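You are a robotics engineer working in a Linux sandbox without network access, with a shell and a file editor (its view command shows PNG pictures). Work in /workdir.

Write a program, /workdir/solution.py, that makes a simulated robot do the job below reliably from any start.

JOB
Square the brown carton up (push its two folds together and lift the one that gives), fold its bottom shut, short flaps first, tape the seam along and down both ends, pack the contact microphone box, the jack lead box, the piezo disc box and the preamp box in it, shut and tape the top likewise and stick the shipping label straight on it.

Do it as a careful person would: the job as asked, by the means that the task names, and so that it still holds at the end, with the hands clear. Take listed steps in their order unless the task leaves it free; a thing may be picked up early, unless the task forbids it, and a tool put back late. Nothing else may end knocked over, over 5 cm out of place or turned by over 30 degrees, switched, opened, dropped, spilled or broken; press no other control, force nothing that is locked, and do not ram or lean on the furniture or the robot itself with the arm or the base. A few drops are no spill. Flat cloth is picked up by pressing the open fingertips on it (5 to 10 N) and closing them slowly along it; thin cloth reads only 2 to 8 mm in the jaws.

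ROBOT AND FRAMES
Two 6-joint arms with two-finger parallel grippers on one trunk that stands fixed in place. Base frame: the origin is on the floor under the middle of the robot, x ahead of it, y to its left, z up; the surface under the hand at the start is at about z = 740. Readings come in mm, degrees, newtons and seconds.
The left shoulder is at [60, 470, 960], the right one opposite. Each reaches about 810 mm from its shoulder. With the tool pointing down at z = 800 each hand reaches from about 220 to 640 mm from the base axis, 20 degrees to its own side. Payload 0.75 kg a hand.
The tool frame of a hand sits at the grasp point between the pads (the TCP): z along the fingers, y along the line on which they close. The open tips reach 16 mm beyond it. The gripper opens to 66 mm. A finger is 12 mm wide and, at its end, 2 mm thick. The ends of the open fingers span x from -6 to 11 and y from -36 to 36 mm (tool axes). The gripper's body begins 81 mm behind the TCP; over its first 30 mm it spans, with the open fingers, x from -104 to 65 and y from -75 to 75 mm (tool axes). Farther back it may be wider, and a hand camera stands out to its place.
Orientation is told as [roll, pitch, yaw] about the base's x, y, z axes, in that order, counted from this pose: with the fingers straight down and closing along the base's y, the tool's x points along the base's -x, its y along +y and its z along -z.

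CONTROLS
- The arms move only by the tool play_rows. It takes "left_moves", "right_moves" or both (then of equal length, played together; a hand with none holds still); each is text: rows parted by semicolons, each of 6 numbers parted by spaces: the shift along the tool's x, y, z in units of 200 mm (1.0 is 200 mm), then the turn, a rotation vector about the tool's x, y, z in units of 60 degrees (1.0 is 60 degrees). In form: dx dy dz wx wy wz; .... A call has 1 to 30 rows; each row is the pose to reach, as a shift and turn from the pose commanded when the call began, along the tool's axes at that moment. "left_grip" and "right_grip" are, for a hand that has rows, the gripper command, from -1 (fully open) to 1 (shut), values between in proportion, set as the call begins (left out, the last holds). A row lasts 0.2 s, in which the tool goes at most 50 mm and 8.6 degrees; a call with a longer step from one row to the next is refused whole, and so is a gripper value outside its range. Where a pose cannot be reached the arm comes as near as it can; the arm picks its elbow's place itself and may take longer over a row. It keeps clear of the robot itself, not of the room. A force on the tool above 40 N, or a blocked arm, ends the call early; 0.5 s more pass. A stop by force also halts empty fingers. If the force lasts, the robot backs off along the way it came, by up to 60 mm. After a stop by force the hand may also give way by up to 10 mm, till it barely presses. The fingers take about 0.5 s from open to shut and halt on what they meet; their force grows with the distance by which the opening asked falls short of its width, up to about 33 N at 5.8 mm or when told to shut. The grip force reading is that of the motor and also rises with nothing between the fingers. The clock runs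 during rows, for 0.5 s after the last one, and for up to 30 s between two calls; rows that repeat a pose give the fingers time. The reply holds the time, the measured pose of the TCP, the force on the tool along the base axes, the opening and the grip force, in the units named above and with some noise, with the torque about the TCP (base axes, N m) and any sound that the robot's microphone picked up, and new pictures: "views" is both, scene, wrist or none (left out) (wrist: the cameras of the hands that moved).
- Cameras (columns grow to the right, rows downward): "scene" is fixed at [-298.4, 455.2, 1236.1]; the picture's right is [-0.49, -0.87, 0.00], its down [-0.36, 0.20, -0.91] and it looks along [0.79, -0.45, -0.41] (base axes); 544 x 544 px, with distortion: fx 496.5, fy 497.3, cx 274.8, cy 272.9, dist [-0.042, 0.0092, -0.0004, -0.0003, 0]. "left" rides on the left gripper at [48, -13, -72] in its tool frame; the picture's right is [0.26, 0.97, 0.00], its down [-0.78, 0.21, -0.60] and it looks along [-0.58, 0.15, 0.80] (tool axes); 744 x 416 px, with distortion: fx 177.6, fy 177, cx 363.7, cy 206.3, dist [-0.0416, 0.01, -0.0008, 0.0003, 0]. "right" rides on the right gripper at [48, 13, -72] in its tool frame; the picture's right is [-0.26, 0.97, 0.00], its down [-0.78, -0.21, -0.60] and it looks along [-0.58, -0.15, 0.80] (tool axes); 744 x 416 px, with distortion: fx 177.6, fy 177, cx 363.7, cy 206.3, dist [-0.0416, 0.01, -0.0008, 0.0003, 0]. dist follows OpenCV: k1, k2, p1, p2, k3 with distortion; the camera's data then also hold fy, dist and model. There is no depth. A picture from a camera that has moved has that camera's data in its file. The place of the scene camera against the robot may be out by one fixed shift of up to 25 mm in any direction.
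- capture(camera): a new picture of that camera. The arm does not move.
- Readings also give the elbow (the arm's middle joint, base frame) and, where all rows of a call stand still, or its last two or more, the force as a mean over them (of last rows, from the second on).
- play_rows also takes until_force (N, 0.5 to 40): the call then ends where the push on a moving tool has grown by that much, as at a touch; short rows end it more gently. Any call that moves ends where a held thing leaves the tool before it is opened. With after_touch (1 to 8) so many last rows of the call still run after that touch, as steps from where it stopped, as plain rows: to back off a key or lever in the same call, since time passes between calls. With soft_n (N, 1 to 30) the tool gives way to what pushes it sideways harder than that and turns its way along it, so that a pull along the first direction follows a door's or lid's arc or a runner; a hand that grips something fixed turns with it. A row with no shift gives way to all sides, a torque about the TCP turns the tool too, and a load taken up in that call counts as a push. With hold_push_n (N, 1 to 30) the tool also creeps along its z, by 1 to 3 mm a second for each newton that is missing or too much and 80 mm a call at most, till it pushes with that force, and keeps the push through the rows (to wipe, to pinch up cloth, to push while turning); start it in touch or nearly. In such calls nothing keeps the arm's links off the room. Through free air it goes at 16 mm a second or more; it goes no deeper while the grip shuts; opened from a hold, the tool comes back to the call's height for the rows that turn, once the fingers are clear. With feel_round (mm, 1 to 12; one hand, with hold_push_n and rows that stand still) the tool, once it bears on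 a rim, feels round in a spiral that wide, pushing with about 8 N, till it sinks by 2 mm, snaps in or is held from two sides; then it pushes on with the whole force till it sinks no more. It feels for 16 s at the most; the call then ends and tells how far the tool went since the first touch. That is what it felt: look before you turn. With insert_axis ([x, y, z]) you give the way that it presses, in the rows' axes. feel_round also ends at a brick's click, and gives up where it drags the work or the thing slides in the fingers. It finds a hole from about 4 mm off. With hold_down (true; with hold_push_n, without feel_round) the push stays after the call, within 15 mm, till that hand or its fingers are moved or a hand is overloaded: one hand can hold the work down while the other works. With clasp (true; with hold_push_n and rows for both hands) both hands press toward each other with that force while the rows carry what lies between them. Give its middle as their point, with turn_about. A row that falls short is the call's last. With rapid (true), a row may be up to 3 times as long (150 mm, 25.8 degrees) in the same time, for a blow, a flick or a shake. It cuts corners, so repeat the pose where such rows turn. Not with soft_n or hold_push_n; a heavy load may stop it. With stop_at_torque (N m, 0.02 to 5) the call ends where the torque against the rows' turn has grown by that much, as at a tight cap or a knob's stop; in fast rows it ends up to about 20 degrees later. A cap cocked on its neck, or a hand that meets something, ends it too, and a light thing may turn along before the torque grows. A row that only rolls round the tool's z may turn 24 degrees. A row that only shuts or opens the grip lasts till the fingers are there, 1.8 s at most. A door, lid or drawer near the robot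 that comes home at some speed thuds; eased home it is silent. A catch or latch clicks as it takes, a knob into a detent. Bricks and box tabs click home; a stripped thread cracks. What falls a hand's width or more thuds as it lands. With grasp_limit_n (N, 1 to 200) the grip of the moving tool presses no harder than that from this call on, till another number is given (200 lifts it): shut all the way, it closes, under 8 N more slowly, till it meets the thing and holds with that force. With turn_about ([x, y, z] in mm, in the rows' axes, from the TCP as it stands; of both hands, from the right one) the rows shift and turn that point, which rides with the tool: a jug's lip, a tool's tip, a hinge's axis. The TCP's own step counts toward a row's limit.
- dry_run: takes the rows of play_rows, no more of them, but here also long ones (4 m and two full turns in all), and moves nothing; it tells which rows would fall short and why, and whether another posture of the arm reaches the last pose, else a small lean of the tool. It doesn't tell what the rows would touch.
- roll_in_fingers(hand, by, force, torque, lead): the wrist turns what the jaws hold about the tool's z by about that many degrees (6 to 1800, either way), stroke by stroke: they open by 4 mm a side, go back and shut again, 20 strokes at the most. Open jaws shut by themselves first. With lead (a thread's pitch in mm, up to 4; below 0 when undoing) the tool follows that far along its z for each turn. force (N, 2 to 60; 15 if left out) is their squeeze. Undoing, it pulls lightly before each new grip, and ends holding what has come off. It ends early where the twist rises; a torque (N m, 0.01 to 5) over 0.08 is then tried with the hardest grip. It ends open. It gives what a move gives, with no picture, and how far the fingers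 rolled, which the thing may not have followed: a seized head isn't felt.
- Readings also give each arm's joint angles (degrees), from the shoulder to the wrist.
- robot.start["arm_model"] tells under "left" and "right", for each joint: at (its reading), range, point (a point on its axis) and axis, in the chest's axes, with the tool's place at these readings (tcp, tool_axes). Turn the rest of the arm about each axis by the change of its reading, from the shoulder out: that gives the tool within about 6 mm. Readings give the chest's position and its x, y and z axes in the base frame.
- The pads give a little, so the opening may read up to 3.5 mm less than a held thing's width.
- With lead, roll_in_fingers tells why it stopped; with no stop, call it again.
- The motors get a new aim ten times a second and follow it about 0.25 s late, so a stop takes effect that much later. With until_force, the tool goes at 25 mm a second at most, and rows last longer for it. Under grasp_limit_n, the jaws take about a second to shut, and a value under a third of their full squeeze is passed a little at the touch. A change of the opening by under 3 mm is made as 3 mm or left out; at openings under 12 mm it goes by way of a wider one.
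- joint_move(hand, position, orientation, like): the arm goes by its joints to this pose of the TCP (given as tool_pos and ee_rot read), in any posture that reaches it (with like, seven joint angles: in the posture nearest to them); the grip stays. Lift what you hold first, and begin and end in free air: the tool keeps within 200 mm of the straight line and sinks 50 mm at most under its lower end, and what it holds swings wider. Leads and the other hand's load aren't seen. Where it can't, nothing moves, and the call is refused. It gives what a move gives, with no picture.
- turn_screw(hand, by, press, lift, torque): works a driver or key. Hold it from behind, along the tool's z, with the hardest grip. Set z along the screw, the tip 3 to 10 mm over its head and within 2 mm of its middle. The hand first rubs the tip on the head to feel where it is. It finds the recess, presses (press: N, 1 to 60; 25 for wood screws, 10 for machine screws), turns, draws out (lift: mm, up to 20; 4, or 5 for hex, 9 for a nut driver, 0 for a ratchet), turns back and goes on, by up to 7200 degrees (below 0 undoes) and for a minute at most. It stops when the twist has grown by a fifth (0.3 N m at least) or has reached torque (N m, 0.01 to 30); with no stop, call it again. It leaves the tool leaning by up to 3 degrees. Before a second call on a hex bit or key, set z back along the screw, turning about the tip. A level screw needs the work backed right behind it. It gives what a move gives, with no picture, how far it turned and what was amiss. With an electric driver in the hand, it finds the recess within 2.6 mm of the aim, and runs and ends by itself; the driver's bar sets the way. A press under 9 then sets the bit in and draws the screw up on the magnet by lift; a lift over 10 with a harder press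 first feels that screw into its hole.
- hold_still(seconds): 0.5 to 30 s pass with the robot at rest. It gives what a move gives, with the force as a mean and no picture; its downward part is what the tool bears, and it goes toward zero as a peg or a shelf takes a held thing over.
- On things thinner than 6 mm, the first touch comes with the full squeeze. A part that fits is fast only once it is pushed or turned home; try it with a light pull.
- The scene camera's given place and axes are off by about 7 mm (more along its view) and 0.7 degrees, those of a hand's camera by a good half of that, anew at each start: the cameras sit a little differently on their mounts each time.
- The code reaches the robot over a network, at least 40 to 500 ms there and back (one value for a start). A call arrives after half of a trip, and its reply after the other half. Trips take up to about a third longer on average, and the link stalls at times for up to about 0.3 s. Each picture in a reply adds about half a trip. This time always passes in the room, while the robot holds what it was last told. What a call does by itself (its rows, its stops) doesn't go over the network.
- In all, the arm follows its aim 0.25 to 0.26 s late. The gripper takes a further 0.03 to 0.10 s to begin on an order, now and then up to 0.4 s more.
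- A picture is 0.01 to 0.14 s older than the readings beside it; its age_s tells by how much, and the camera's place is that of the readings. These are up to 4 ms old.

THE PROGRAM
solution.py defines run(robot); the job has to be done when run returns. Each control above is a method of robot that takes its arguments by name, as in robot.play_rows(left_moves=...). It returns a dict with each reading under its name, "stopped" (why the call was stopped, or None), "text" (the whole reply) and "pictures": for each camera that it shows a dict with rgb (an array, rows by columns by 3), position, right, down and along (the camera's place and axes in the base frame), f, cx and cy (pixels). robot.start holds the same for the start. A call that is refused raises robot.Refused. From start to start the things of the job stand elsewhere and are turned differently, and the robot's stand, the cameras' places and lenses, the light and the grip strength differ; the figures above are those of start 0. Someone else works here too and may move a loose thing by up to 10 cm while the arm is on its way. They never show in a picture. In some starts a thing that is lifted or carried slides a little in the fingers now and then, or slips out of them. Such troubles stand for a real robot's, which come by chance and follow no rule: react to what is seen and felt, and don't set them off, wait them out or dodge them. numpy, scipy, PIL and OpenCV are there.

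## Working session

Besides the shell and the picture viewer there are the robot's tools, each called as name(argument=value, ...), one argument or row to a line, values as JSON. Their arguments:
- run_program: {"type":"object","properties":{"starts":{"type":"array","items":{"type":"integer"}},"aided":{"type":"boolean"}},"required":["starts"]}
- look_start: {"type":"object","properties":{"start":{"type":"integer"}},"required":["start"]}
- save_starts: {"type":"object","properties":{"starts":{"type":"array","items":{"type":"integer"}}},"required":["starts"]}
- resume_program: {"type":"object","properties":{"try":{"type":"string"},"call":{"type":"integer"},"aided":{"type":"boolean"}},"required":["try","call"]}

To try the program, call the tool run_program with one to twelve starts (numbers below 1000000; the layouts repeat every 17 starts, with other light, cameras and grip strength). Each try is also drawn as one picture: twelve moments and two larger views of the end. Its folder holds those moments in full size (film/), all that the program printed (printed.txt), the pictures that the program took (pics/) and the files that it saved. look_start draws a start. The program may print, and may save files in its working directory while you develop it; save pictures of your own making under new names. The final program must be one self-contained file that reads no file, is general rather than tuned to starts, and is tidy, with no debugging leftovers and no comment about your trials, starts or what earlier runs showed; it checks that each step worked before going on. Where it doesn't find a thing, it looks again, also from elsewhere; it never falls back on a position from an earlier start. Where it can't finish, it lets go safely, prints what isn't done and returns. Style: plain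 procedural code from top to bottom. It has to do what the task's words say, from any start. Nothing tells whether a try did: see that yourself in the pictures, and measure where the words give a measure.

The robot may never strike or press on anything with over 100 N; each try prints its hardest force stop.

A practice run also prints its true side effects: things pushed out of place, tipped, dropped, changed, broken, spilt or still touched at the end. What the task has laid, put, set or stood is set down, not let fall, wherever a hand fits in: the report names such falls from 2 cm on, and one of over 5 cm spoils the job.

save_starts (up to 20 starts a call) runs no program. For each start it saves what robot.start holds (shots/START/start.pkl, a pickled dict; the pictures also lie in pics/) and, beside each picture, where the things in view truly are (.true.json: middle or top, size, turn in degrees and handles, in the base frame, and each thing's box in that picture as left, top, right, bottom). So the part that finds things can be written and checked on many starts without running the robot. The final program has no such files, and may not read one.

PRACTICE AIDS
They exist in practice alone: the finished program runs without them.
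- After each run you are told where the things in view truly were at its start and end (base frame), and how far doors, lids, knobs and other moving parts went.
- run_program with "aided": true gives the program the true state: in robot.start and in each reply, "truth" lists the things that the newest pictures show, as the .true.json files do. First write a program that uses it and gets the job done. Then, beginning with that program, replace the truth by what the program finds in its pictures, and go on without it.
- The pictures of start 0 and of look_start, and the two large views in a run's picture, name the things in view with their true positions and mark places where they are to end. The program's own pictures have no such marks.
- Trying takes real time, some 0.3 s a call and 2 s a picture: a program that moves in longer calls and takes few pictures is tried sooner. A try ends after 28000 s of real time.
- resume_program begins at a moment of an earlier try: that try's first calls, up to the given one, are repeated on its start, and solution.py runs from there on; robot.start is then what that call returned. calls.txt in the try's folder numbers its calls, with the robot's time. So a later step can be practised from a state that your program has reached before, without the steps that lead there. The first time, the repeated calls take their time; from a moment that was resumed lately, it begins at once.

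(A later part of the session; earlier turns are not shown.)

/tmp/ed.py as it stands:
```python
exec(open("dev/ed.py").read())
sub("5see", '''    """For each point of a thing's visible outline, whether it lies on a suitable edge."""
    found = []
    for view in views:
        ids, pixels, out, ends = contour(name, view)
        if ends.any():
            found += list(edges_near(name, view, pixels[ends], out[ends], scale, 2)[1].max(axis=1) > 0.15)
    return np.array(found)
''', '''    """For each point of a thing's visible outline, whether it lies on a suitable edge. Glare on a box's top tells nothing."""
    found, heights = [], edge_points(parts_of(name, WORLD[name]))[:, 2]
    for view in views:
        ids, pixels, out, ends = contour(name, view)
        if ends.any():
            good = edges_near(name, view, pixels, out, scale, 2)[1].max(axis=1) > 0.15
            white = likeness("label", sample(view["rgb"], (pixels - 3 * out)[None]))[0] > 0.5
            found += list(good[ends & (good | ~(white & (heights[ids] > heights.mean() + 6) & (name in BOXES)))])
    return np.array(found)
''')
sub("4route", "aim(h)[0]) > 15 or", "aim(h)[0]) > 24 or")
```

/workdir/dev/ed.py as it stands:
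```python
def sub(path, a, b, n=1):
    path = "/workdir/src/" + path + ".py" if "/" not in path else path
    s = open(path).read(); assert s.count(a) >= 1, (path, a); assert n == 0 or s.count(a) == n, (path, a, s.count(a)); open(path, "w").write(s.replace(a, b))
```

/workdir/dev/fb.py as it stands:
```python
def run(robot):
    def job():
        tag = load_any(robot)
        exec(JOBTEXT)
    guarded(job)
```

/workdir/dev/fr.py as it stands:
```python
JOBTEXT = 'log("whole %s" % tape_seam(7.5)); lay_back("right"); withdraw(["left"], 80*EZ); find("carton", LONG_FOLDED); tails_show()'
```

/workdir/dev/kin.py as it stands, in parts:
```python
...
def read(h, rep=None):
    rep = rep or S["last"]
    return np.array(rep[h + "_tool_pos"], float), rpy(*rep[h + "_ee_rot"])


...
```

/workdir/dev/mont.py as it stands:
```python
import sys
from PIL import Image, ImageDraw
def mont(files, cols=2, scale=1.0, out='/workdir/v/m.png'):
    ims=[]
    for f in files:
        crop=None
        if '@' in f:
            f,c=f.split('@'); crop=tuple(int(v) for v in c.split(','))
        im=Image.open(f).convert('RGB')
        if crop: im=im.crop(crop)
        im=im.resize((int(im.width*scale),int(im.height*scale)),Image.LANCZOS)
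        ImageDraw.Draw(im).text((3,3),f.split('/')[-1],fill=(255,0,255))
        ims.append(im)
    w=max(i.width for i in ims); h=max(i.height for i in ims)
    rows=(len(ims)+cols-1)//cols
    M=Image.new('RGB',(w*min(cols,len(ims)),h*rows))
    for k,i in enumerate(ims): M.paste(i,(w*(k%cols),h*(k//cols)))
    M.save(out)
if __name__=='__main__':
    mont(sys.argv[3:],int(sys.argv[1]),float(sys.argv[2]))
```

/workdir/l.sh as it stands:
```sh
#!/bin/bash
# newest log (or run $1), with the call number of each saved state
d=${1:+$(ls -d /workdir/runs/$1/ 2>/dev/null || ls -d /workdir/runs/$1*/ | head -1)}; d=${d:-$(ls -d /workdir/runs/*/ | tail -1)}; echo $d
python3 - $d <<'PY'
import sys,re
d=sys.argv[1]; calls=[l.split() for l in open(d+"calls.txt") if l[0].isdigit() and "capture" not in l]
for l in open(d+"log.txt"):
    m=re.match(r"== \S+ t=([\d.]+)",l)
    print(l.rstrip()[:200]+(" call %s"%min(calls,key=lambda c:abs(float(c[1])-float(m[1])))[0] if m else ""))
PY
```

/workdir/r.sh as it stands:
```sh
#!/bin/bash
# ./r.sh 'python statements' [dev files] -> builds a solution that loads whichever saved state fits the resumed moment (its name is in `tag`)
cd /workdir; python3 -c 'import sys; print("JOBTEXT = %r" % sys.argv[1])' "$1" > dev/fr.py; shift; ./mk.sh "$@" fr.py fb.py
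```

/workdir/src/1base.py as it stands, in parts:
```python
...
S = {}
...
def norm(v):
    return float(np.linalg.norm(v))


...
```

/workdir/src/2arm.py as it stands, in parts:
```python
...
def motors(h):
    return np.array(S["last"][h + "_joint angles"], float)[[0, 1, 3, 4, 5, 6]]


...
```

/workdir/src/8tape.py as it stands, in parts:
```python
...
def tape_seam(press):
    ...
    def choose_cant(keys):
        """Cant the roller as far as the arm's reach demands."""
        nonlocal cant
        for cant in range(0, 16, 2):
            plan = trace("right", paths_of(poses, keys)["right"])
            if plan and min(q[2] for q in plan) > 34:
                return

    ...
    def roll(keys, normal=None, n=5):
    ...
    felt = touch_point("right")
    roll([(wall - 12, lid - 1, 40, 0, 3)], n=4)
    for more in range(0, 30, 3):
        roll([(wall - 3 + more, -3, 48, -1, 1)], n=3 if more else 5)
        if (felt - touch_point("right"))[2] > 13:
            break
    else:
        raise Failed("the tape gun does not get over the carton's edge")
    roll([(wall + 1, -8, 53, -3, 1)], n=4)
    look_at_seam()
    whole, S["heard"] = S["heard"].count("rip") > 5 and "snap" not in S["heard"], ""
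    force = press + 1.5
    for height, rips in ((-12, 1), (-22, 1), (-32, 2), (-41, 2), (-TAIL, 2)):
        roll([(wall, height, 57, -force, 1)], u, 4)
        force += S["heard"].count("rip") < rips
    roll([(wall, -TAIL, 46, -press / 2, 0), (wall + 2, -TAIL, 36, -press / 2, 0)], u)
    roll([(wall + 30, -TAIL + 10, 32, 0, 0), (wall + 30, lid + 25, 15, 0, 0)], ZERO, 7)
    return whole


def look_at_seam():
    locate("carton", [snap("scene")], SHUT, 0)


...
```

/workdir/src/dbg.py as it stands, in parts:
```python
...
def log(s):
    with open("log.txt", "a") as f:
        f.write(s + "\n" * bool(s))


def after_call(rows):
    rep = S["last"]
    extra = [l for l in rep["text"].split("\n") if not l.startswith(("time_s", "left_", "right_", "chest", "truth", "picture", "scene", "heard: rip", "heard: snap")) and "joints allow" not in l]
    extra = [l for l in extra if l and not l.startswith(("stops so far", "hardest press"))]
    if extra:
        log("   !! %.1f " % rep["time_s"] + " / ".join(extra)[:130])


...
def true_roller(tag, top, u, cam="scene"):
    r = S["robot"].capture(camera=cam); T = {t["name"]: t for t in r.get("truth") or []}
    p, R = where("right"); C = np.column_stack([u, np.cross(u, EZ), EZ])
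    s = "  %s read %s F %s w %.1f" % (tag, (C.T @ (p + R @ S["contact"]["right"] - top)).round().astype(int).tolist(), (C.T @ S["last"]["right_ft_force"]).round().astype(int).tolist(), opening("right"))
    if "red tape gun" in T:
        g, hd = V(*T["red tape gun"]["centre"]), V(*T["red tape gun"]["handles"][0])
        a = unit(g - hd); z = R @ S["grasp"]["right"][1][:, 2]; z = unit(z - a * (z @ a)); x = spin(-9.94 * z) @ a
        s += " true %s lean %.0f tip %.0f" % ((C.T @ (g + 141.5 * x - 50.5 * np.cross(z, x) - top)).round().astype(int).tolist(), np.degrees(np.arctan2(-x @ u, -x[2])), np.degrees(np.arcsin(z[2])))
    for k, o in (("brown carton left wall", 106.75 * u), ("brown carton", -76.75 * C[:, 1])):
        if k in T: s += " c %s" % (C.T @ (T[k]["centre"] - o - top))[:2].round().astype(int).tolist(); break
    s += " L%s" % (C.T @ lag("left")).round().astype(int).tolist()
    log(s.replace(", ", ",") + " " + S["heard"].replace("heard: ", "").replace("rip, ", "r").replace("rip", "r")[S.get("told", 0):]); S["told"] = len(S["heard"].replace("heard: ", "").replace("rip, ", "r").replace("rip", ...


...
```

```bash
cd /workdir && python3 - <<'E'
exec(open("dev/ed.py").read())
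sub("8tape", '''    roll([(wall + 1, -8, 53, -3, 1)], n=4)
    look_at_seam()
''', '''    roll([(wall + 1, -8, 53, -3, 1)], n=4)
    look_at_seam()
    choose_cant(outline[5:])
''')
sub("dbg", '''    log(s.replace(", ", ",") + " " + S["heard"].replace("heard: ", "").replace("rip, ", "r").replace("rip", "r")[S.get("told", 0):]); S["told"] = len(S["heard"].replace("heard: ", "").replace("rip, ", "r").replace("rip", "r"))
''', '''    if S.get("joints"): s += " q%s e%s way%s" % (S["q"]["right"].round().astype(int).tolist(), (motors("right") + S["offset"]["right"] - S["q"]["right"]).round(1).tolist(), S["way"]["right"].round().astype(int).tolist())
    log(s.replace(", ", ",") + " " + S.pop("news", "").replace("heard: ", "").replace("rip, ", "r").replace("rip", "r"))
''')
sub("dbg", '''    rep = S["last"]
    extra =''', '''    rep = S["last"]
    S["news"] = S.get("news", "") + " ".join(l for l in rep["text"].splitlines() if l.startswith("heard"))
    extra =''')
E
./l.sh 092_start9 | grep -E "^== (gun)" | tr '\n' ' '; ./r.sh 'S["joints"]=1; log("whole %s" % tape_seam(7.5)); lay_back("right"); withdraw(["left"], 80*EZ); find("carton", LONG_FOLDED); tails_show()'
```

```text
== gun t=373.8 call 163 == gun+ t=1077.6 call 509 
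```

resume_program(
  try="092_start33",
  call=161,
  aided=true,
)

```text
start 33: the program ran to its end; ended at 466 s after 98 calls; force stops 0; side effects: none; picture: runs/096_start33/film.png
truly, at the start (base frame, mm): brown carton middle [474.0, 35.0, 742.0], turned -90.0 degrees; contact microphone box middle [512.0, 381.0, 767.0], turned -77.0 degrees; brown carton inside top [432.0, 35.0, 818.0], turned -90.0 degrees; jack lead box middle [381.0, 328.0, 765.0], turned -28.0 degrees; piezo disc box middle [637.0, 232.0, 761.0], turned 45.0 degrees; preamp box middle [499.0, 203.0, 764.0], turned 88.0 degrees; shipping label middle [454.0, -485.0, 815.0], turned -79.0 degrees; brown carton back bottom flap middle [388.0, -115.0, 751.0], turned to 0.0 degrees (shut 90.0, open 0.0); brown carton back wall middle [475.0, -115.0, 751.0], turned to 178.0 degrees (shut 90.0, open 0.0); brown carton front bottom flap middle [388.0, 35.0, 742.0], turned to 0.0 degrees (shut 90.0, open 0.0); brown carton left bottom flap middle [392.0, 65.0, 748.0], turned to 0.0 degrees (shut 90.0, open 0.0); brown carton left wall middle [474.0, 65.0, 748.0], turned to 2.0 degrees (shut 90.0, open 0.0); brown carton back top flap middle [561.0, -115.0, 751.0], turned to 0.0 degrees (shut 90.0, open 0.0); red tape gun middle [477.0, -323.0, 769.0], turned 6.0 degrees; brown carton front top flap middle [561.0, 35.0, 742.0], turned to 0.0 degrees (shut 90.0, open 0.0); brown carton left top flap middle [557.0, 65.0, 748.0], turned to 0.0 degrees (shut 90.0, open 0.0)
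truly, at the end (base frame, mm): brown carton middle [331.0, -108.0, 864.0], turned -36.0 degrees; contact microphone box middle [512.0, 381.0, 767.0], turned -77.0 degrees; brown carton inside top [376.0, -46.0, 906.0], turned -36.0 degrees; jack lead box middle [381.0, 328.0, 765.0], turned -28.0 degrees; piezo disc box middle [637.0, 232.0, 761.0], turned 45.0 degrees; preamp box middle [499.0, 203.0, 764.0], turned 88.0 degrees; shipping label middle [454.0, -485.0, 815.0], turned -79.0 degrees; brown carton left bottom flap middle [322.0, -8.0, 906.0], turned to 92.9 degrees (shut 90.0, open 0.0); brown carton left wall middle [292.0, 15.0, 864.0], turned to 88.1 degrees (shut 90.0, open 0.0); brown carton right bottom flap middle [434.0, -87.0, 907.0], turned to 91.1 degrees (shut 90.0, open 0.0); brown carton right wall middle [465.0, -111.0, 864.0], turned to 88.1 degrees (shut 90.0, open 0.0); brown carton front bottom flap middle [354.0, -78.0, 912.0], turned to 90.3 degrees (shut 90.0, open 0.0); brown carton back bottom flap middle [403.0, -18.0, 912.0], turned to 90.4 degrees (shut 90.0, open 0.0); brown carton left top flap middle [291.0, 16.0, 782.0], turned to -1.2 degrees (shut 90.0, open 0.0); brown carton back wall middle [425.0, 13.0, 864.0], turned to 91.9 degrees (shut 90.0, open 0.0); brown carton right top flap middle [464.0, -110.0, 782.0], turned to 1.0 degrees (shut 90.0, open 0.0)
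truly, parts that move: brown carton back bottom flap turns from 90 (shut) to 0 (open) degrees: 0 at the start, 0 to 90.4 on the way, 90.4 at the end; brown carton back wall turns from 90 (shut) to 0 (open) degrees: 178 at the start, 91.4 to 178 on the way, 91.9 at the end; brown carton front bottom flap turns from 90 (shut) to 0 (open) degrees: 0 at the start, 0 to 90.4 on the way, 90.3 at the end; brown carton left bottom flap turns from 90 (shut) to 0 (open) degrees: 0 at the start, 0 to 92.9 on the way, 92.9 at the end; brown carton left wall turns from 90 (shut) to 0 (open) degrees: 2 at the start, 2 to 88.6 on the way, 88.1 at the end; brown carton back top flap turns from 90 (shut) to 0 (open) degrees: 0 at the start, -2.6 to 2.8 on the way, -1 at the end; brown carton front top flap turns from 90 (shut) to 0 (open) degrees: 0 at the start, 0 to 3.7 on the way, 1.9 at the end; brown carton left top flap turns from 90 (shut) to 0 (open) degrees: 0 at the start, -1.3 to 0 on the way, -1.2 at the end
```

resume_program(
  try="092_start17",
  call=720,
  aided=true,
)

```text
start 17: the program ran to its end; ended at 1266 s after 3 calls; force stops 5, the hardest at 40 N; side effects: none; picture: runs/097_start17/film.png
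truly, at the start (base frame, mm): brown carton middle [425.0, 85.0, 742.0], turned -90.0 degrees; contact microphone box middle [418.0, 416.0, 767.0], turned 76.0 degrees; brown carton inside top [382.0, 85.0, 818.0], turned -90.0 degrees; jack lead box middle [453.0, 251.0, 764.0], turned -176.0 degrees; piezo disc box middle [603.0, 314.0, 762.0], turned 47.0 degrees; preamp box middle [312.0, 270.0, 766.0], turned 41.0 degrees; shipping label middle [427.0, -441.0, 815.0], turned -84.0 degrees; brown carton back bottom flap middle [338.0, -65.0, 751.0], turned to 0.0 degrees (shut 90.0, open 0.0); brown carton back wall middle [425.0, -65.0, 751.0], turned to 178.0 degrees (shut 90.0, open 0.0); brown carton right bottom flap middle [342.0, -95.0, 744.0], turned to -0.0 degrees (shut 90.0, open 0.0); brown carton front bottom flap middle [338.0, 85.0, 742.0], turned to 0.0 degrees (shut 90.0, open 0.0); brown carton left bottom flap middle [342.0, 115.0, 748.0], turned to 0.0 degrees (shut 90.0, open 0.0); brown carton left wall middle [425.0, 115.0, 748.0], turned to 2.0 degrees (shut 90.0, open 0.0); brown carton back top flap middle [511.0, -65.0, 751.0], turned to 0.0 degrees (shut 90.0, open 0.0); order board middle [442.0, 357.0, 744.0], turned -83.0 degrees; brown carton front top flap middle [511.0, 85.0, 742.0], turned to 0.0 degrees (shut 90.0, open 0.0)
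truly, at the end (base frame, mm): brown carton middle [283.0, -20.0, 864.0], turned -43.0 degrees; contact microphone box middle [418.0, 416.0, 767.0], turned 76.0 degrees; brown carton inside top [335.0, 37.0, 906.0], turned -43.0 degrees; jack lead box middle [453.0, 251.0, 764.0], turned -176.0 degrees; piezo disc box middle [603.0, 314.0, 762.0], turned 47.0 degrees; preamp box middle [312.0, 270.0, 766.0], turned 41.0 degrees; shipping label middle [427.0, -441.0, 815.0], turned -84.0 degrees; brown carton right wall middle [412.0, -35.0, 864.0], turned to 91.2 degrees (shut 90.0, open 0.0); brown carton front bottom flap middle [309.0, 8.0, 912.0], turned to 90.4 degrees (shut 90.0, open 0.0); brown carton back bottom flap middle [359.0, 67.0, 912.0], turned to 90.3 degrees (shut 90.0, open 0.0); brown carton front top flap middle [283.0, -19.0, 778.0], turned to 0.6 degrees (shut 90.0, open 0.0); brown carton back wall middle [385.0, 95.0, 864.0], turned to 88.8 degrees (shut 90.0, open 0.0); brown carton left bottom flap middle [284.0, 85.0, 907.0], turned to 91.2 degrees (shut 90.0, open 0.0); brown carton right top flap middle [412.0, -35.0, 782.0], turned to 0.8 degrees (shut 90.0, open 0.0); brown carton left wall middle [256.0, 111.0, 864.0], turned to 91.2 degrees (shut 90.0, open 0.0); brown carton back top flap middle [385.0, 95.0, 778.0], turned to -0.2 degrees (shut 90.0, open 0.0)
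truly, parts that move: brown carton back bottom flap turns from 90 (shut) to 0 (open) degrees: 0 at the start, 0 to 90.7 on the way, 90.3 at the end; brown carton back wall turns from 90 (shut) to 0 (open) degrees: 178 at the start, 88.6 to 178 on the way, 88.8 at the end; brown carton right bottom flap turns from 90 (shut) to 0 (open) degrees: -0 at the start, -0 to -0 on the way, -0 at the end; brown carton front bottom flap turns from 90 (shut) to 0 (open) degrees: 0 at the start, 0 to 90.5 on the way, 90.4 at the end; brown carton left bottom flap turns from 90 (shut) to 0 (open) degrees: 0 at the start, 0 to 96.9 on the way, 91.2 at the end; brown carton left wall turns from 90 (shut) to 0 (open) degrees: 2 at the start, 2 to 91.4 on the way, 91.2 at the end; brown carton back top flap turns from 90 (shut) to 0 (open) degrees: 0 at the start, -3.7 to 6.7 on the way, -0.2 at the end; brown carton front top flap turns from 90 (shut) to 0 (open) degrees: 0 at the start, -1.2 to 10.3 on the way, 0.6 at the end
```

```bash
cd /workdir && grep -E "read|tails" runs/096_start33/log.txt | sed -E 's/ L\[[^]]*\]//; s/ F \[/ F[/' | tail -16 | cut -c1-190; cat runs/097_start17/log.txt | cut -c1-200 | head -5; python3 dev/mont.py 1 0.8 runs/096_start33/ends.jpg
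```

```text
    40  14  -5 read [38,-2,10] F[-1,4,7] w 22.1 true [49,-5,11] lean -6 tip -0 c [2,1] q[49,10,76,10,54,-8] e[-0.0,-0.2,0.8,-0.2,-0.5,-0.4] way[1,-1,1,-1,-1,1] r
    70  14  12 read [65,2,12] F[-3,-3,7] w 22.0 true [69,-6,11] lean 14 tip 1 c [2,1] q[67,12,73,-19,57,12] e[0.3,-0.1,0.9,-0.8,-1.2,-1.4] way[1,1,-1,-1,1,1] r
    92  14  28 read [85,-1,11] F[-5,-9,0] w 22.0 true [88,-9,11] lean 31 tip 1 c [2,1] q[81,19,68,-41,67,22] e[-0.1,0.0,0.9,-0.8,-0.3,-0.6] way[1,1,-1,-1,1,1] r
   108  13  40 read [119,-2,0] F[-9,-11,-7] w 22.0 true [122,-10,0] lean 39 tip 0 c [2,1] q[89,28,60,-52,76,24] e[0.3,0.1,1.1,0.8,-0.7,2.6] way[1,1,-1,-1,1,1] r
   118  -3  48 read [119,1,-11] F[-10,-12,-6] w 21.8 true [124,-8,-12] lean 48 tip 0 c [2,1] q[94,35,57,-59,80,26] e[-0.3,0.4,0.2,0.4,-0.3,1.4] way[1,1,-1,-1,1,1] 
   122  -8  53 read [118,0,-16] F[-8,-10,-6] w 22.0 true [123,-8,-18] lean 53 tip -0 c [2,1] q[96,39,54,-63,82,25] e[-0.7,0.3,0.3,0.4,0.1,1.8] way[1,1,-1,-1,1,-1] 
   120 -12  57 read [104,-1,-18] F[-5,-12,-5] w 23.0 true [119,-9,-31] lean 52 tip -0 c [-1,1] q[97,43,51,-66,84,25] e[-1.6,0.6,0.0,-0.0,1.2,1.7] way[1,1,-1,-1,1,-1] r
   120 -22  57 read [102,3,-33] F[15,12,-4] w 23.2 true [120,-9,-48] lean 52 tip 2 c [-1,1] q[97,43,53,-66,84,26] e[-1.6,0.2,2.2,-0.3,-0.9,1.0] way[1,1,1,-1,-1,1] r
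   120 -32  57 read [101,2,-38] F[17,14,-6] w 23.2 true [120,-11,-53] lean 52 tip 1 c [-1,1] q[97,44,54,-66,83,28] e[-1.6,-1.8,4.7,-0.5,-1.8,2.1] way[1,1,1,-1,-1,1] 
   120 -41  57 read [101,2,-41] F[15,13,-5] w 23.4 true [120,-13,-56] lean 51 tip 1 c [-1,1] q[97,44,55,-66,82,29] e[-1.6,-2.9,5.1,-0.3,-2.2,1.5] way[1,1,1,-1,-1,1] 
   120 -50  57 read [101,2,-48] F[13,11,-4] w 23.4 true [120,-12,-63] lean 51 tip 1 c [-1,1] q[97,44,56,-66,82,30] e[-1.6,-3.3,5.4,-0.4,-2.3,1.5] way[1,1,1,-1,-1,1] 
   120 -50  46 read [107,0,-39] F[11,11,-4] w 23.2 true [129,-11,-51] lean 40 tip -0 c [-1,1] q[93,35,64,-59,75,33] e[-0.8,-4.8,6.5,-1.2,-3.3,1.3] way[-1,-1,1,1,-1,1] 
   122 -50  36 read [109,-2,-48] F[9,12,-3] w 23.0 true [130,-7,-58] lean 30 tip -1 c [-1,1] q[89,28,69,-52,68,33] e[-1.1,-2.8,4.3,-0.6,-2.3,0.9] way[-1,-1,1,1,-1,1] 
   150 -40  32 read [160,-1,-35] F[-8,-10,-8] w 23.0 true [182,-5,-44] lean 25 tip -2 c [-1,1] q[90,28,65,-48,69,32] e[0.5,-2.8,3.4,0.1,-2.7,1.2] way[1,1,-1,1,1,-1] 
   150  39  15 read [153,0,34] F[2,3,-8] w 22.1 true [164,-4,29] lean 13 tip -1 c [-1,1] q[79,19,58,-28,70,20] e[0.2,-0.5,1.8,-0.2,-1.5,0.9] way[-1,-1,-1,1,1,-1] snap
  tails [0.25 0.15]
loaded 088_start5/state_s9.pkl 9.29
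  see#1 carton 0.13 [373,-36,791] phi 142 th 89 90/92/90/92 || [334,38,864] yaw -43 tilt 90 phi 137 th 91 b 90/91/90/? t -0/?/1/1
   !! 1265.1 right hand out of reach, approached as far as the arm can: row 3 (row 3: joint 5 at its end (1 is at the shoulder); short by 24.0 
exec(JOBTEXT) | reach({"right": paths_of(poses, outline)["right"]}) | swing({h: posture(h, path) for h, path in paths.items()}, grips) | raise Failed("there is no free way for the arms") | <run_path>.
```

View /workdir/v/m.png

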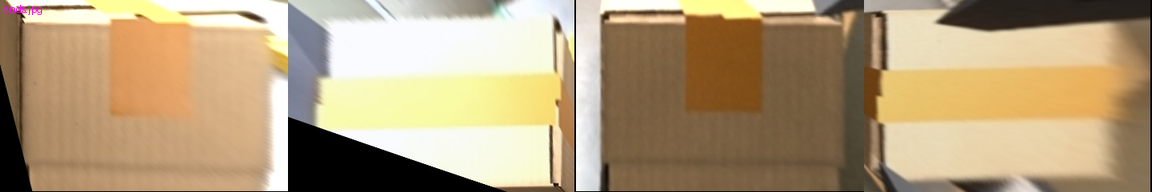

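```bash
cd /workdir && cat > dev/e5.py <<'E'
import cv2, glob, numpy as np
pos, neg = [], []
for f in sorted(glob.glob("runs/0[89]*/ends.jpg")):
    M = cv2.imread(f)[..., ::-1].astype(float)
    if M.shape[1] != 1440: continue
    for r in range(M.shape[0] // 240):
        for c in (0, 2):
            im = M[240 * r:240 * r + 240, 360 * c:360 * c + 360]
            a = np.abs(np.arange(-90, 90, 0.5))
            def g(z0, z1):
                s = np.log(im[int(20 + 2 * z0):int(20 + 2 * z1)] + 1)
                ch = s - s[..., 1:2]
                ins = np.median(ch[:, a < 16].reshape(-1, 3), 0); out = np.median(ch[:, (a > 30) & (a < 44)].reshape(-1, 3), 0)
                return (ins - out)[[0, 2]]
            p = g(12, 32); pos.append((f[5:-9], r, c, p, g(66, 78)))
pos.sort(key=lambda e: np.linalg.norm(e[3]))
print(len(pos))
for e in pos[:12]: print(e[0], e[1], e[2], e[3].round(2), "low", e[4].round(2))
n = sorted(np.linalg.norm(e[4]) for e in pos if e[1] == 0); print(np.round(n, 2))
E
python3 dev/e5.py
```

```text
120
084_start4 7 2 [0. 0.] low [ 0.19 -0.3 ]
084_start4 3 2 [-0. -0.] low [ 0.   -0.01]
084_start4 8 2 [0. 0.] low [ 0.18 -0.29]
084_start4 2 2 [-0.  0.] low [0.01 0.  ]
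084_start4 6 2 [ 0. -0.] low [ 0.19 -0.3 ]
086_start13 0 2 [-0.    0.01] low [0. 0.]
084_start4 0 2 [0.   0.01] low [-0.   -0.01]
084_start4 9 2 [ 0. -0.] low [ 0.18 -0.3 ]
084_start4 1 2 [0.01 0.  ] low [-0.01 -0.02]
084_start4 4 2 [0.   0.01] low [-0.  0.]
088_start6 0 0 [0.06 0.02] low [ 0.01 -0.  ]
092_start15 0 0 [0.06 0.02] low [0.01 0.  ]
[0.   0.   0.   0.   0.   0.   0.   0.   0.   0.   0.   0.   0.   0.01
 0.01 0.01 0.01 0.01 0.01 0.01 0.01 0.01 0.01 0.01 0.01 0.01 0.01 0.01
 0.01 0.01 0.01 0.01 0.01 0.01 0.01 0.01 0.01 0.01 0.01 0.01 0.01 0.01
 0.01 0.01 0.01 0.01 0.01 0.01 0.01 0.01 0.01 0.02 0.02 0.02 0.03 0.03]
```

```bash
cd /workdir && cat src/3shapes.py src/4route.py
```

```text
# ---------------------------------------------------------------- shapes of things

def solid(corners):
    """A convex body: its faces' planes, which of them are broad enough to show, and points along its edges."""
    corners = np.array(corners, float)
    hull, marks = ConvexHull(corners), []
    faces, numbers = np.unique(hull.equations.round(5), axis=0, return_inverse=True)
    for a, triangle, neighbours in zip(numbers.ravel(), hull.simplices, hull.neighbors):
        for k, b in enumerate(numbers.ravel()[neighbours]):
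            start, end = corners[np.delete(triangle, k)]
            if a < b and norm(end - start) > 5:
                shares = np.linspace(0, 1, 2 * int(norm(end - start) // 9 + 1) + 1)[1::2]
                marks += [(start + t * (end - start), unit(end - start), (a, b)) for t in shares]
    points, ways, pairs = map(np.array, zip(*marks))
    depths = np.ptp(corners @ faces[:, :3].T, axis=0)
    return dict(normals=faces[:, :3], reach=-faces[:, 3], broad=(depths < 4) | (depths.min() > 4),
                points=points, ways=ways, faces=pairs)


def block(x, y, z):
    return solid([(a * x, b * y, c * z) for a in (-0.5, 0.5) for b in (-0.5, 0.5) for c in (-0.5, 0.5)])


def drum(radius, height):
    return solid([radius * heading(a) + b * height * EZ for a in range(0, 360, 15) for b in (-0.5, 0.5)])


LONG, SHORT, DEEP, FLAP, CARD = 210.0, 150.0, 96.0, 76.0, 3.5
WALLS = (block(LONG, CARD, DEEP), block(SHORT, CARD, DEEP - 8))
FLAPS = (block(LONG - 4, CARD, FLAP), block(SHORT - 4, CARD, FLAP))
BOXES = {"contact microphone box": (78, 52, 36), "jack lead box": (84, 50, 32),
         "piezo disc box": (62, 48, 28), "preamp box": (66, 46, 34)}
BOX_SHAPES = {name: block(*size) for name, size in BOXES.items()}
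ROLL, HANDLE, ROLLER = drum(54.5, 48), block(128, 22, 30), V(186.5, -33, 0)
LABEL = block(114, 76, 0.2)
LEAFLET = solid([(x, y, z) for x, z in ((235, 0), (400, 270), (560, 270), (560, 0)) for y in (-250, 230)])
FINGER = [solid([(x, y, z) for xs, ys, z in ends for x in xs for y in ys]) for ends in (
    (((-2, 9), (0, 2), 16), ((-20, 20), (3, 22), -35)), (((-20, 26), (3, 26), -40), ((-24, 34), (4, 28), -66)))]


def finger_parts(pose, width):
    p, R = pose
    return [(shape, p + s * width / 2 * R[:, 1], R * V(1, s, 1)) for s in (-1, 1) for shape in FINGER]


def flaps(end, *angles):
    return {"%s%d" % (end, i): angle for i, angle in enumerate(angles)}


def carton_parts(c):
    """The carton's panels. Its sides count back, left, front, right; flaps are shut at 90 and open at 0."""
    R = about_z(c["phi"]) @ spin(EX * (c["tilt"] - 90))
    z = c["z"] if c["tilt"] else TABLE + CARD + SHORT / 2 * sind(c["theta"])
    middle, a, b = V(c["x"], c["y"], z), LONG / 2 * EX, SHORT / 2 * heading(c["theta"])
    parts = []
    for i, (to_wall, along) in enumerate(((-b, a), (a, b), (b, -a), (-a, -b))):
        along = unit(along)
        out = np.cross(along, EZ)
        wall = to_wall + CARD / 2 * out
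        parts.append((WALLS[i % 2], middle + R @ wall, R @ np.column_stack([along, -out, EZ])))
        for up, angle in ((EZ, c["upper%d" % i]), (-EZ, c["lower%d" % i])):
            way = up * cosd(angle) - out * sind(angle)
            hinge = wall + up * (DEEP / 2 - 4 * (i % 2))
            parts.append((FLAPS[i % 2], middle + R @ (hinge + FLAP / 2 * way),
                          R @ np.column_stack([along, np.cross(way, along), way])))
    return parts


def pose_of(thing):
    p, R = thing.get("base", (ZERO, np.eye(3)))
    return p + R @ V(thing["x"], thing["y"], thing["z"]), R @ about_z(thing["phi"]) @ spin(V(thing["roll"], thing["pitch"], 0))


def parts_of(name, thing):
    """The solids that make up a thing, each as (shape, position, axes)."""
    if name == "carton":
        return carton_parts(thing)
    p, R = pose_of(thing)
    if name == "gun":
        return [(ROLL, p + R @ V(81, 27, 0), R), (HANDLE, p + R @ V(-44, 0, 0), R)]
    return [(LABEL if name == "label" else BOX_SHAPES[name], p, R)]


def planes(parts):
    """The faces of all the parts as normals and offsets, and where each part's faces begin."""
    normals = [shape["normals"] @ R.T for shape, p, R in parts]
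    offsets = [shape["reach"] + n @ p for (shape, p, R), n in zip(parts, normals)]
    return np.vstack(normals), np.concatenate(offsets), np.cumsum([0] + [len(n) for n in normals[:-1]])


def edge_points(parts):
    return np.vstack([p + shape["points"] @ R.T for shape, p, R in parts])


def distance_between(ours, theirs):
    return min(gaps(np.c_[edge_points(a), edge_points(a)[:, 0] * 0], planes(b)).min() for a, b in ((ours, theirs), (theirs, ours)))


# ---------------------------------------------------------------- moves through free air

FINGER_BALLS = V((3, 2, 12, 6), (2, 6, -2, 9), (0, 11, -20, 14), (-6, 15, -48, 16), (18, 15, -52, 16), (2, 14, -70, 18))
HAND_BALLS = V(*[(0, y, -96, 26) for y in (-56, -28, 0, 28, 56)], (-83, 0, -104, 32), (-45, 0, -110, 20),
               (30, 0, -100, 20), (0, 0, -135, 38), (0, 0, -170, 36), (0, 0, -200, 40))
FIXTURES = [(block(3000, 3000, 100), V(0, 0, TABLE - 50), np.eye(3)), (block(550, 1400, 200), V(-100, 0, 738), np.eye(3)),
            (drum(85, 250), V(60, 470, 920), np.eye(3)), (drum(85, 250), V(60, -470, 920), np.eye(3))]
SIDE_WALL = (block(3000, 100, 2000), V(0, -688, 1000), np.eye(3))
CLEARANCE = 18


def camera_place(h):
    return V(48, -13 * SIDE[h], -72)


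def balls(h, q, width=None):
    """Balls (x, y, z, radius) that cover a hand, what it holds and its arm."""
    elbow, wrist, p, R = chain(h, q)
    finger = FINGER_BALLS + V(0, (opening(h) if width is None else width) / 2, 0, 0)
    hand = np.vstack([finger, finger * V(1, -1, 1, 1), HAND_BALLS, np.r_[camera_place(h), 22], S["held"][h]])
    corner = shoulder(h) + 300 * about_z(-SIDE[h] * q[0]) @ V(sind(q[1]), 0, cosd(q[1]))
    arm = between([wrist, elbow], 6) + [corner] + between([corner, shoulder(h)], 6)[:2]
    return np.vstack([np.c_[p + hand[:, :3] @ R.T, hand[:, 3]], np.c_[arm, np.full(len(arm), 42)]])


def obstacles(props=True):
    parts = FIXTURES + (S["props"] + [SIDE_WALL]) * props
    return planes(parts + [part for name in WORLD for part in parts_of(name, WORLD[name])])


def gaps(ours, solids):
    """The distance from a set of balls to each of the solids."""
    normals, offsets, firsts = solids
    return (np.maximum.reduceat(ours[:, :3] @ normals.T - offsets, firsts, axis=1) - ours[:, 3:]).min(axis=0)


def apart(ours, theirs):
    return (np.linalg.norm(ours[:, None, :3] - theirs[:, :3], axis=2) - ours[:, 3:] - theirs[:, 3]).min()


def other(h):
    return HANDS[h == "left"]


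def joint_steps(h, a, b):
    poses = [fk(h, a + (b - a) * t) for t in np.linspace(0, 1, 9)]
    pace = 0.7 if S["holding"][h] else 1
    return int(max(np.abs(b - a).max() / 8, *(steps(u, v, 36 / 8, 7 / 8) for u, v in zip(poses, poses[1:]))) / pace) + 1


def route(h, goal, width, beside):
    """Joint angles along a free way to the goal, while the other arm stands at `beside`; None if there is none."""
    solids, theirs, start = obstacles(), balls(other(h), beside), S["q"][h]

    def room(q):
        ours = balls(h, q, width)
        return np.r_[gaps(ours, solids), apart(ours, theirs) - 10]

    if room(goal)[-1] < 0:
        return None
    need = np.minimum(np.minimum(room(start), room(goal)), CLEARANCE) - 2
    chance = np.random.default_rng(0)
    for attempt in range(400):
        stops = [start, goal]
        if attempt:
            size = 30 + min(attempt, 200)
            stops[1:1] = [ik(h, shifted(fk(h, q), size * (0.6 * chance.normal(size=3) + V(-0.2, 0.3 * SIDE[h], 1))), q) for q in stops]
            if any(q is None or q[2] < min(start[2], goal[2], 45) for q in stops):
                continue
            stops[1:3] = [q + chance.normal(size=6) * attempt / 12 for q in stops[1:3]]
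        plan = [a + (b - a) * t for a, b in zip(stops, stops[1:]) for t in eased(joint_steps(h, a, b))]
        if all(allowed(h, q) and np.all(room(q) >= need) for q in plan):
            return plan
    return None


def schedule(goals, widths):
    """Plans that bring the arms to their goals, together or else one after the other; None if there are none."""
    if len(goals) == 2:
        plans = {h: route(h, goals[h], widths[h], goals[other(h)]) for h in HANDS}
        if all(plans.values()):
            n = max(map(len, plans.values()))
            plans = {h: [S["q"][h]] + plan + plan[-1:] * (n - len(plan)) for h, plan in plans.items()}
            room = [apart(*(balls(h, plans[h][i], widths[h]) for h in HANDS)) for i in range(n + 1)]
            if min(room) >= min(room[0], room[-1], 2 * CLEARANCE) - 2:
                return [{h: plan[1:] for h, plan in plans.items()}]
    for order in (list(goals), list(goals)[::-1]):
        besides = (S["q"][other(order[0])], goals[order[0]])
        turns = [{h: route(h, goals[h], widths[h], beside)} for h, beside in zip(order, besides)]
        if all(plan for plans in turns for plan in plans.values()):
            return turns
    return None


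def swing(goals, grips=None):
    """Take one or both arms through free air to the given joint angles."""
    grips = grips or {}
    if any(q is None for q in goals.values()):
        raise Failed("an arm has no posture for the next step")
    widths = {h: max(opening(h), grips.get(h, 0)) for h in HANDS}
    for attempt in range(4):
        for h in goals:
            if not S["anchored"][h]:
                anchor(h)
            S["trim"][h], S["push"][h] = np.zeros(6), ZERO
        turns = schedule(goals, widths)
        for h in HANDS:
            if turns is None and len(goals) == 2:
                for plans in schedule({h: parked(h)}, widths) or []:
                    drive(plans)
                turns = schedule(goals, widths)
        if turns is None:
            raise Failed("there is no free way for the arms")
        if all(drive(plans, {h: grips[h] for h in plans if h in grips}) for plans in turns):
            astray = [h for h in goals if norm(where(h)[0] - aim(h)[0]) > 24 or angle_between(where(h)[1], aim(h)[1]) > 5]
            if attempt > 1 or not astray:
                return
            log("  ASTRAY %s" % [(h, lag(h).round(), round(angle_between(where(h)[1], aim(h)[1]))) for h in astray])  #dbg
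            for h in astray:
                resync(h)
    raise Failed("an arm is stopped on its way")


def reach(paths, grips=None):
    """Swing to the first pose of each path, in a posture that serves the whole path."""
    swing({h: posture(h, path) for h, path in paths.items()}, grips)


def viewpoint(h, beside, target, distance, azimuth=0, elevation=70, roll=0):
    """Joint angles for a look at the target, from as near the wanted direction as the arm can get.

    The azimuth counts from the arm's shoulder toward the far side of the table. The other arm stands at `beside`.
    """
    home, solids, theirs = bearing(shoulder(h) - target), obstacles(), balls(other(h), beside, 66)
    for lower, share, more in ((a, b, c) for b in (1, 0.5, 0) for c in (0, 50, 100) for a in range(0, 36, 5)):
        up = elevation - lower
        away = heading(home - SIDE[h] * azimuth * share) * cosd(up) + EZ * sind(up)
        R = frame(-away, heading(home) - 0.5 * EZ) @ about_z(roll * SIDE[h] * share) @ frame(V(-0.22, 0.06 * SIDE[h], 1), EX).T
        q = posture(h, [(target + (distance + more) * away - R @ camera_place(h), R)])
        if q is not None and q[2] > 35:
            ours = balls(h, q, 66)
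            if gaps(ours, solids).min() > CLEARANCE and apart(ours, theirs) > 50:
                return q
    return None


def turn_to(views):
    """Bring the hands' cameras to their views, each given by the arguments of viewpoint."""
    goals = {}
    for h, view in views.items():
        q = viewpoint(h, goals.get(other(h), parked(other(h)) if other(h) in views else S["q"][other(h)]), *view)
        goals[h] = parked(h) if q is None else q
    swing(goals)


def parked(h):
    return branches(h, (V(340, 330 * SIDE[h], 1000), frame(-EZ, -EX)))[0]
```

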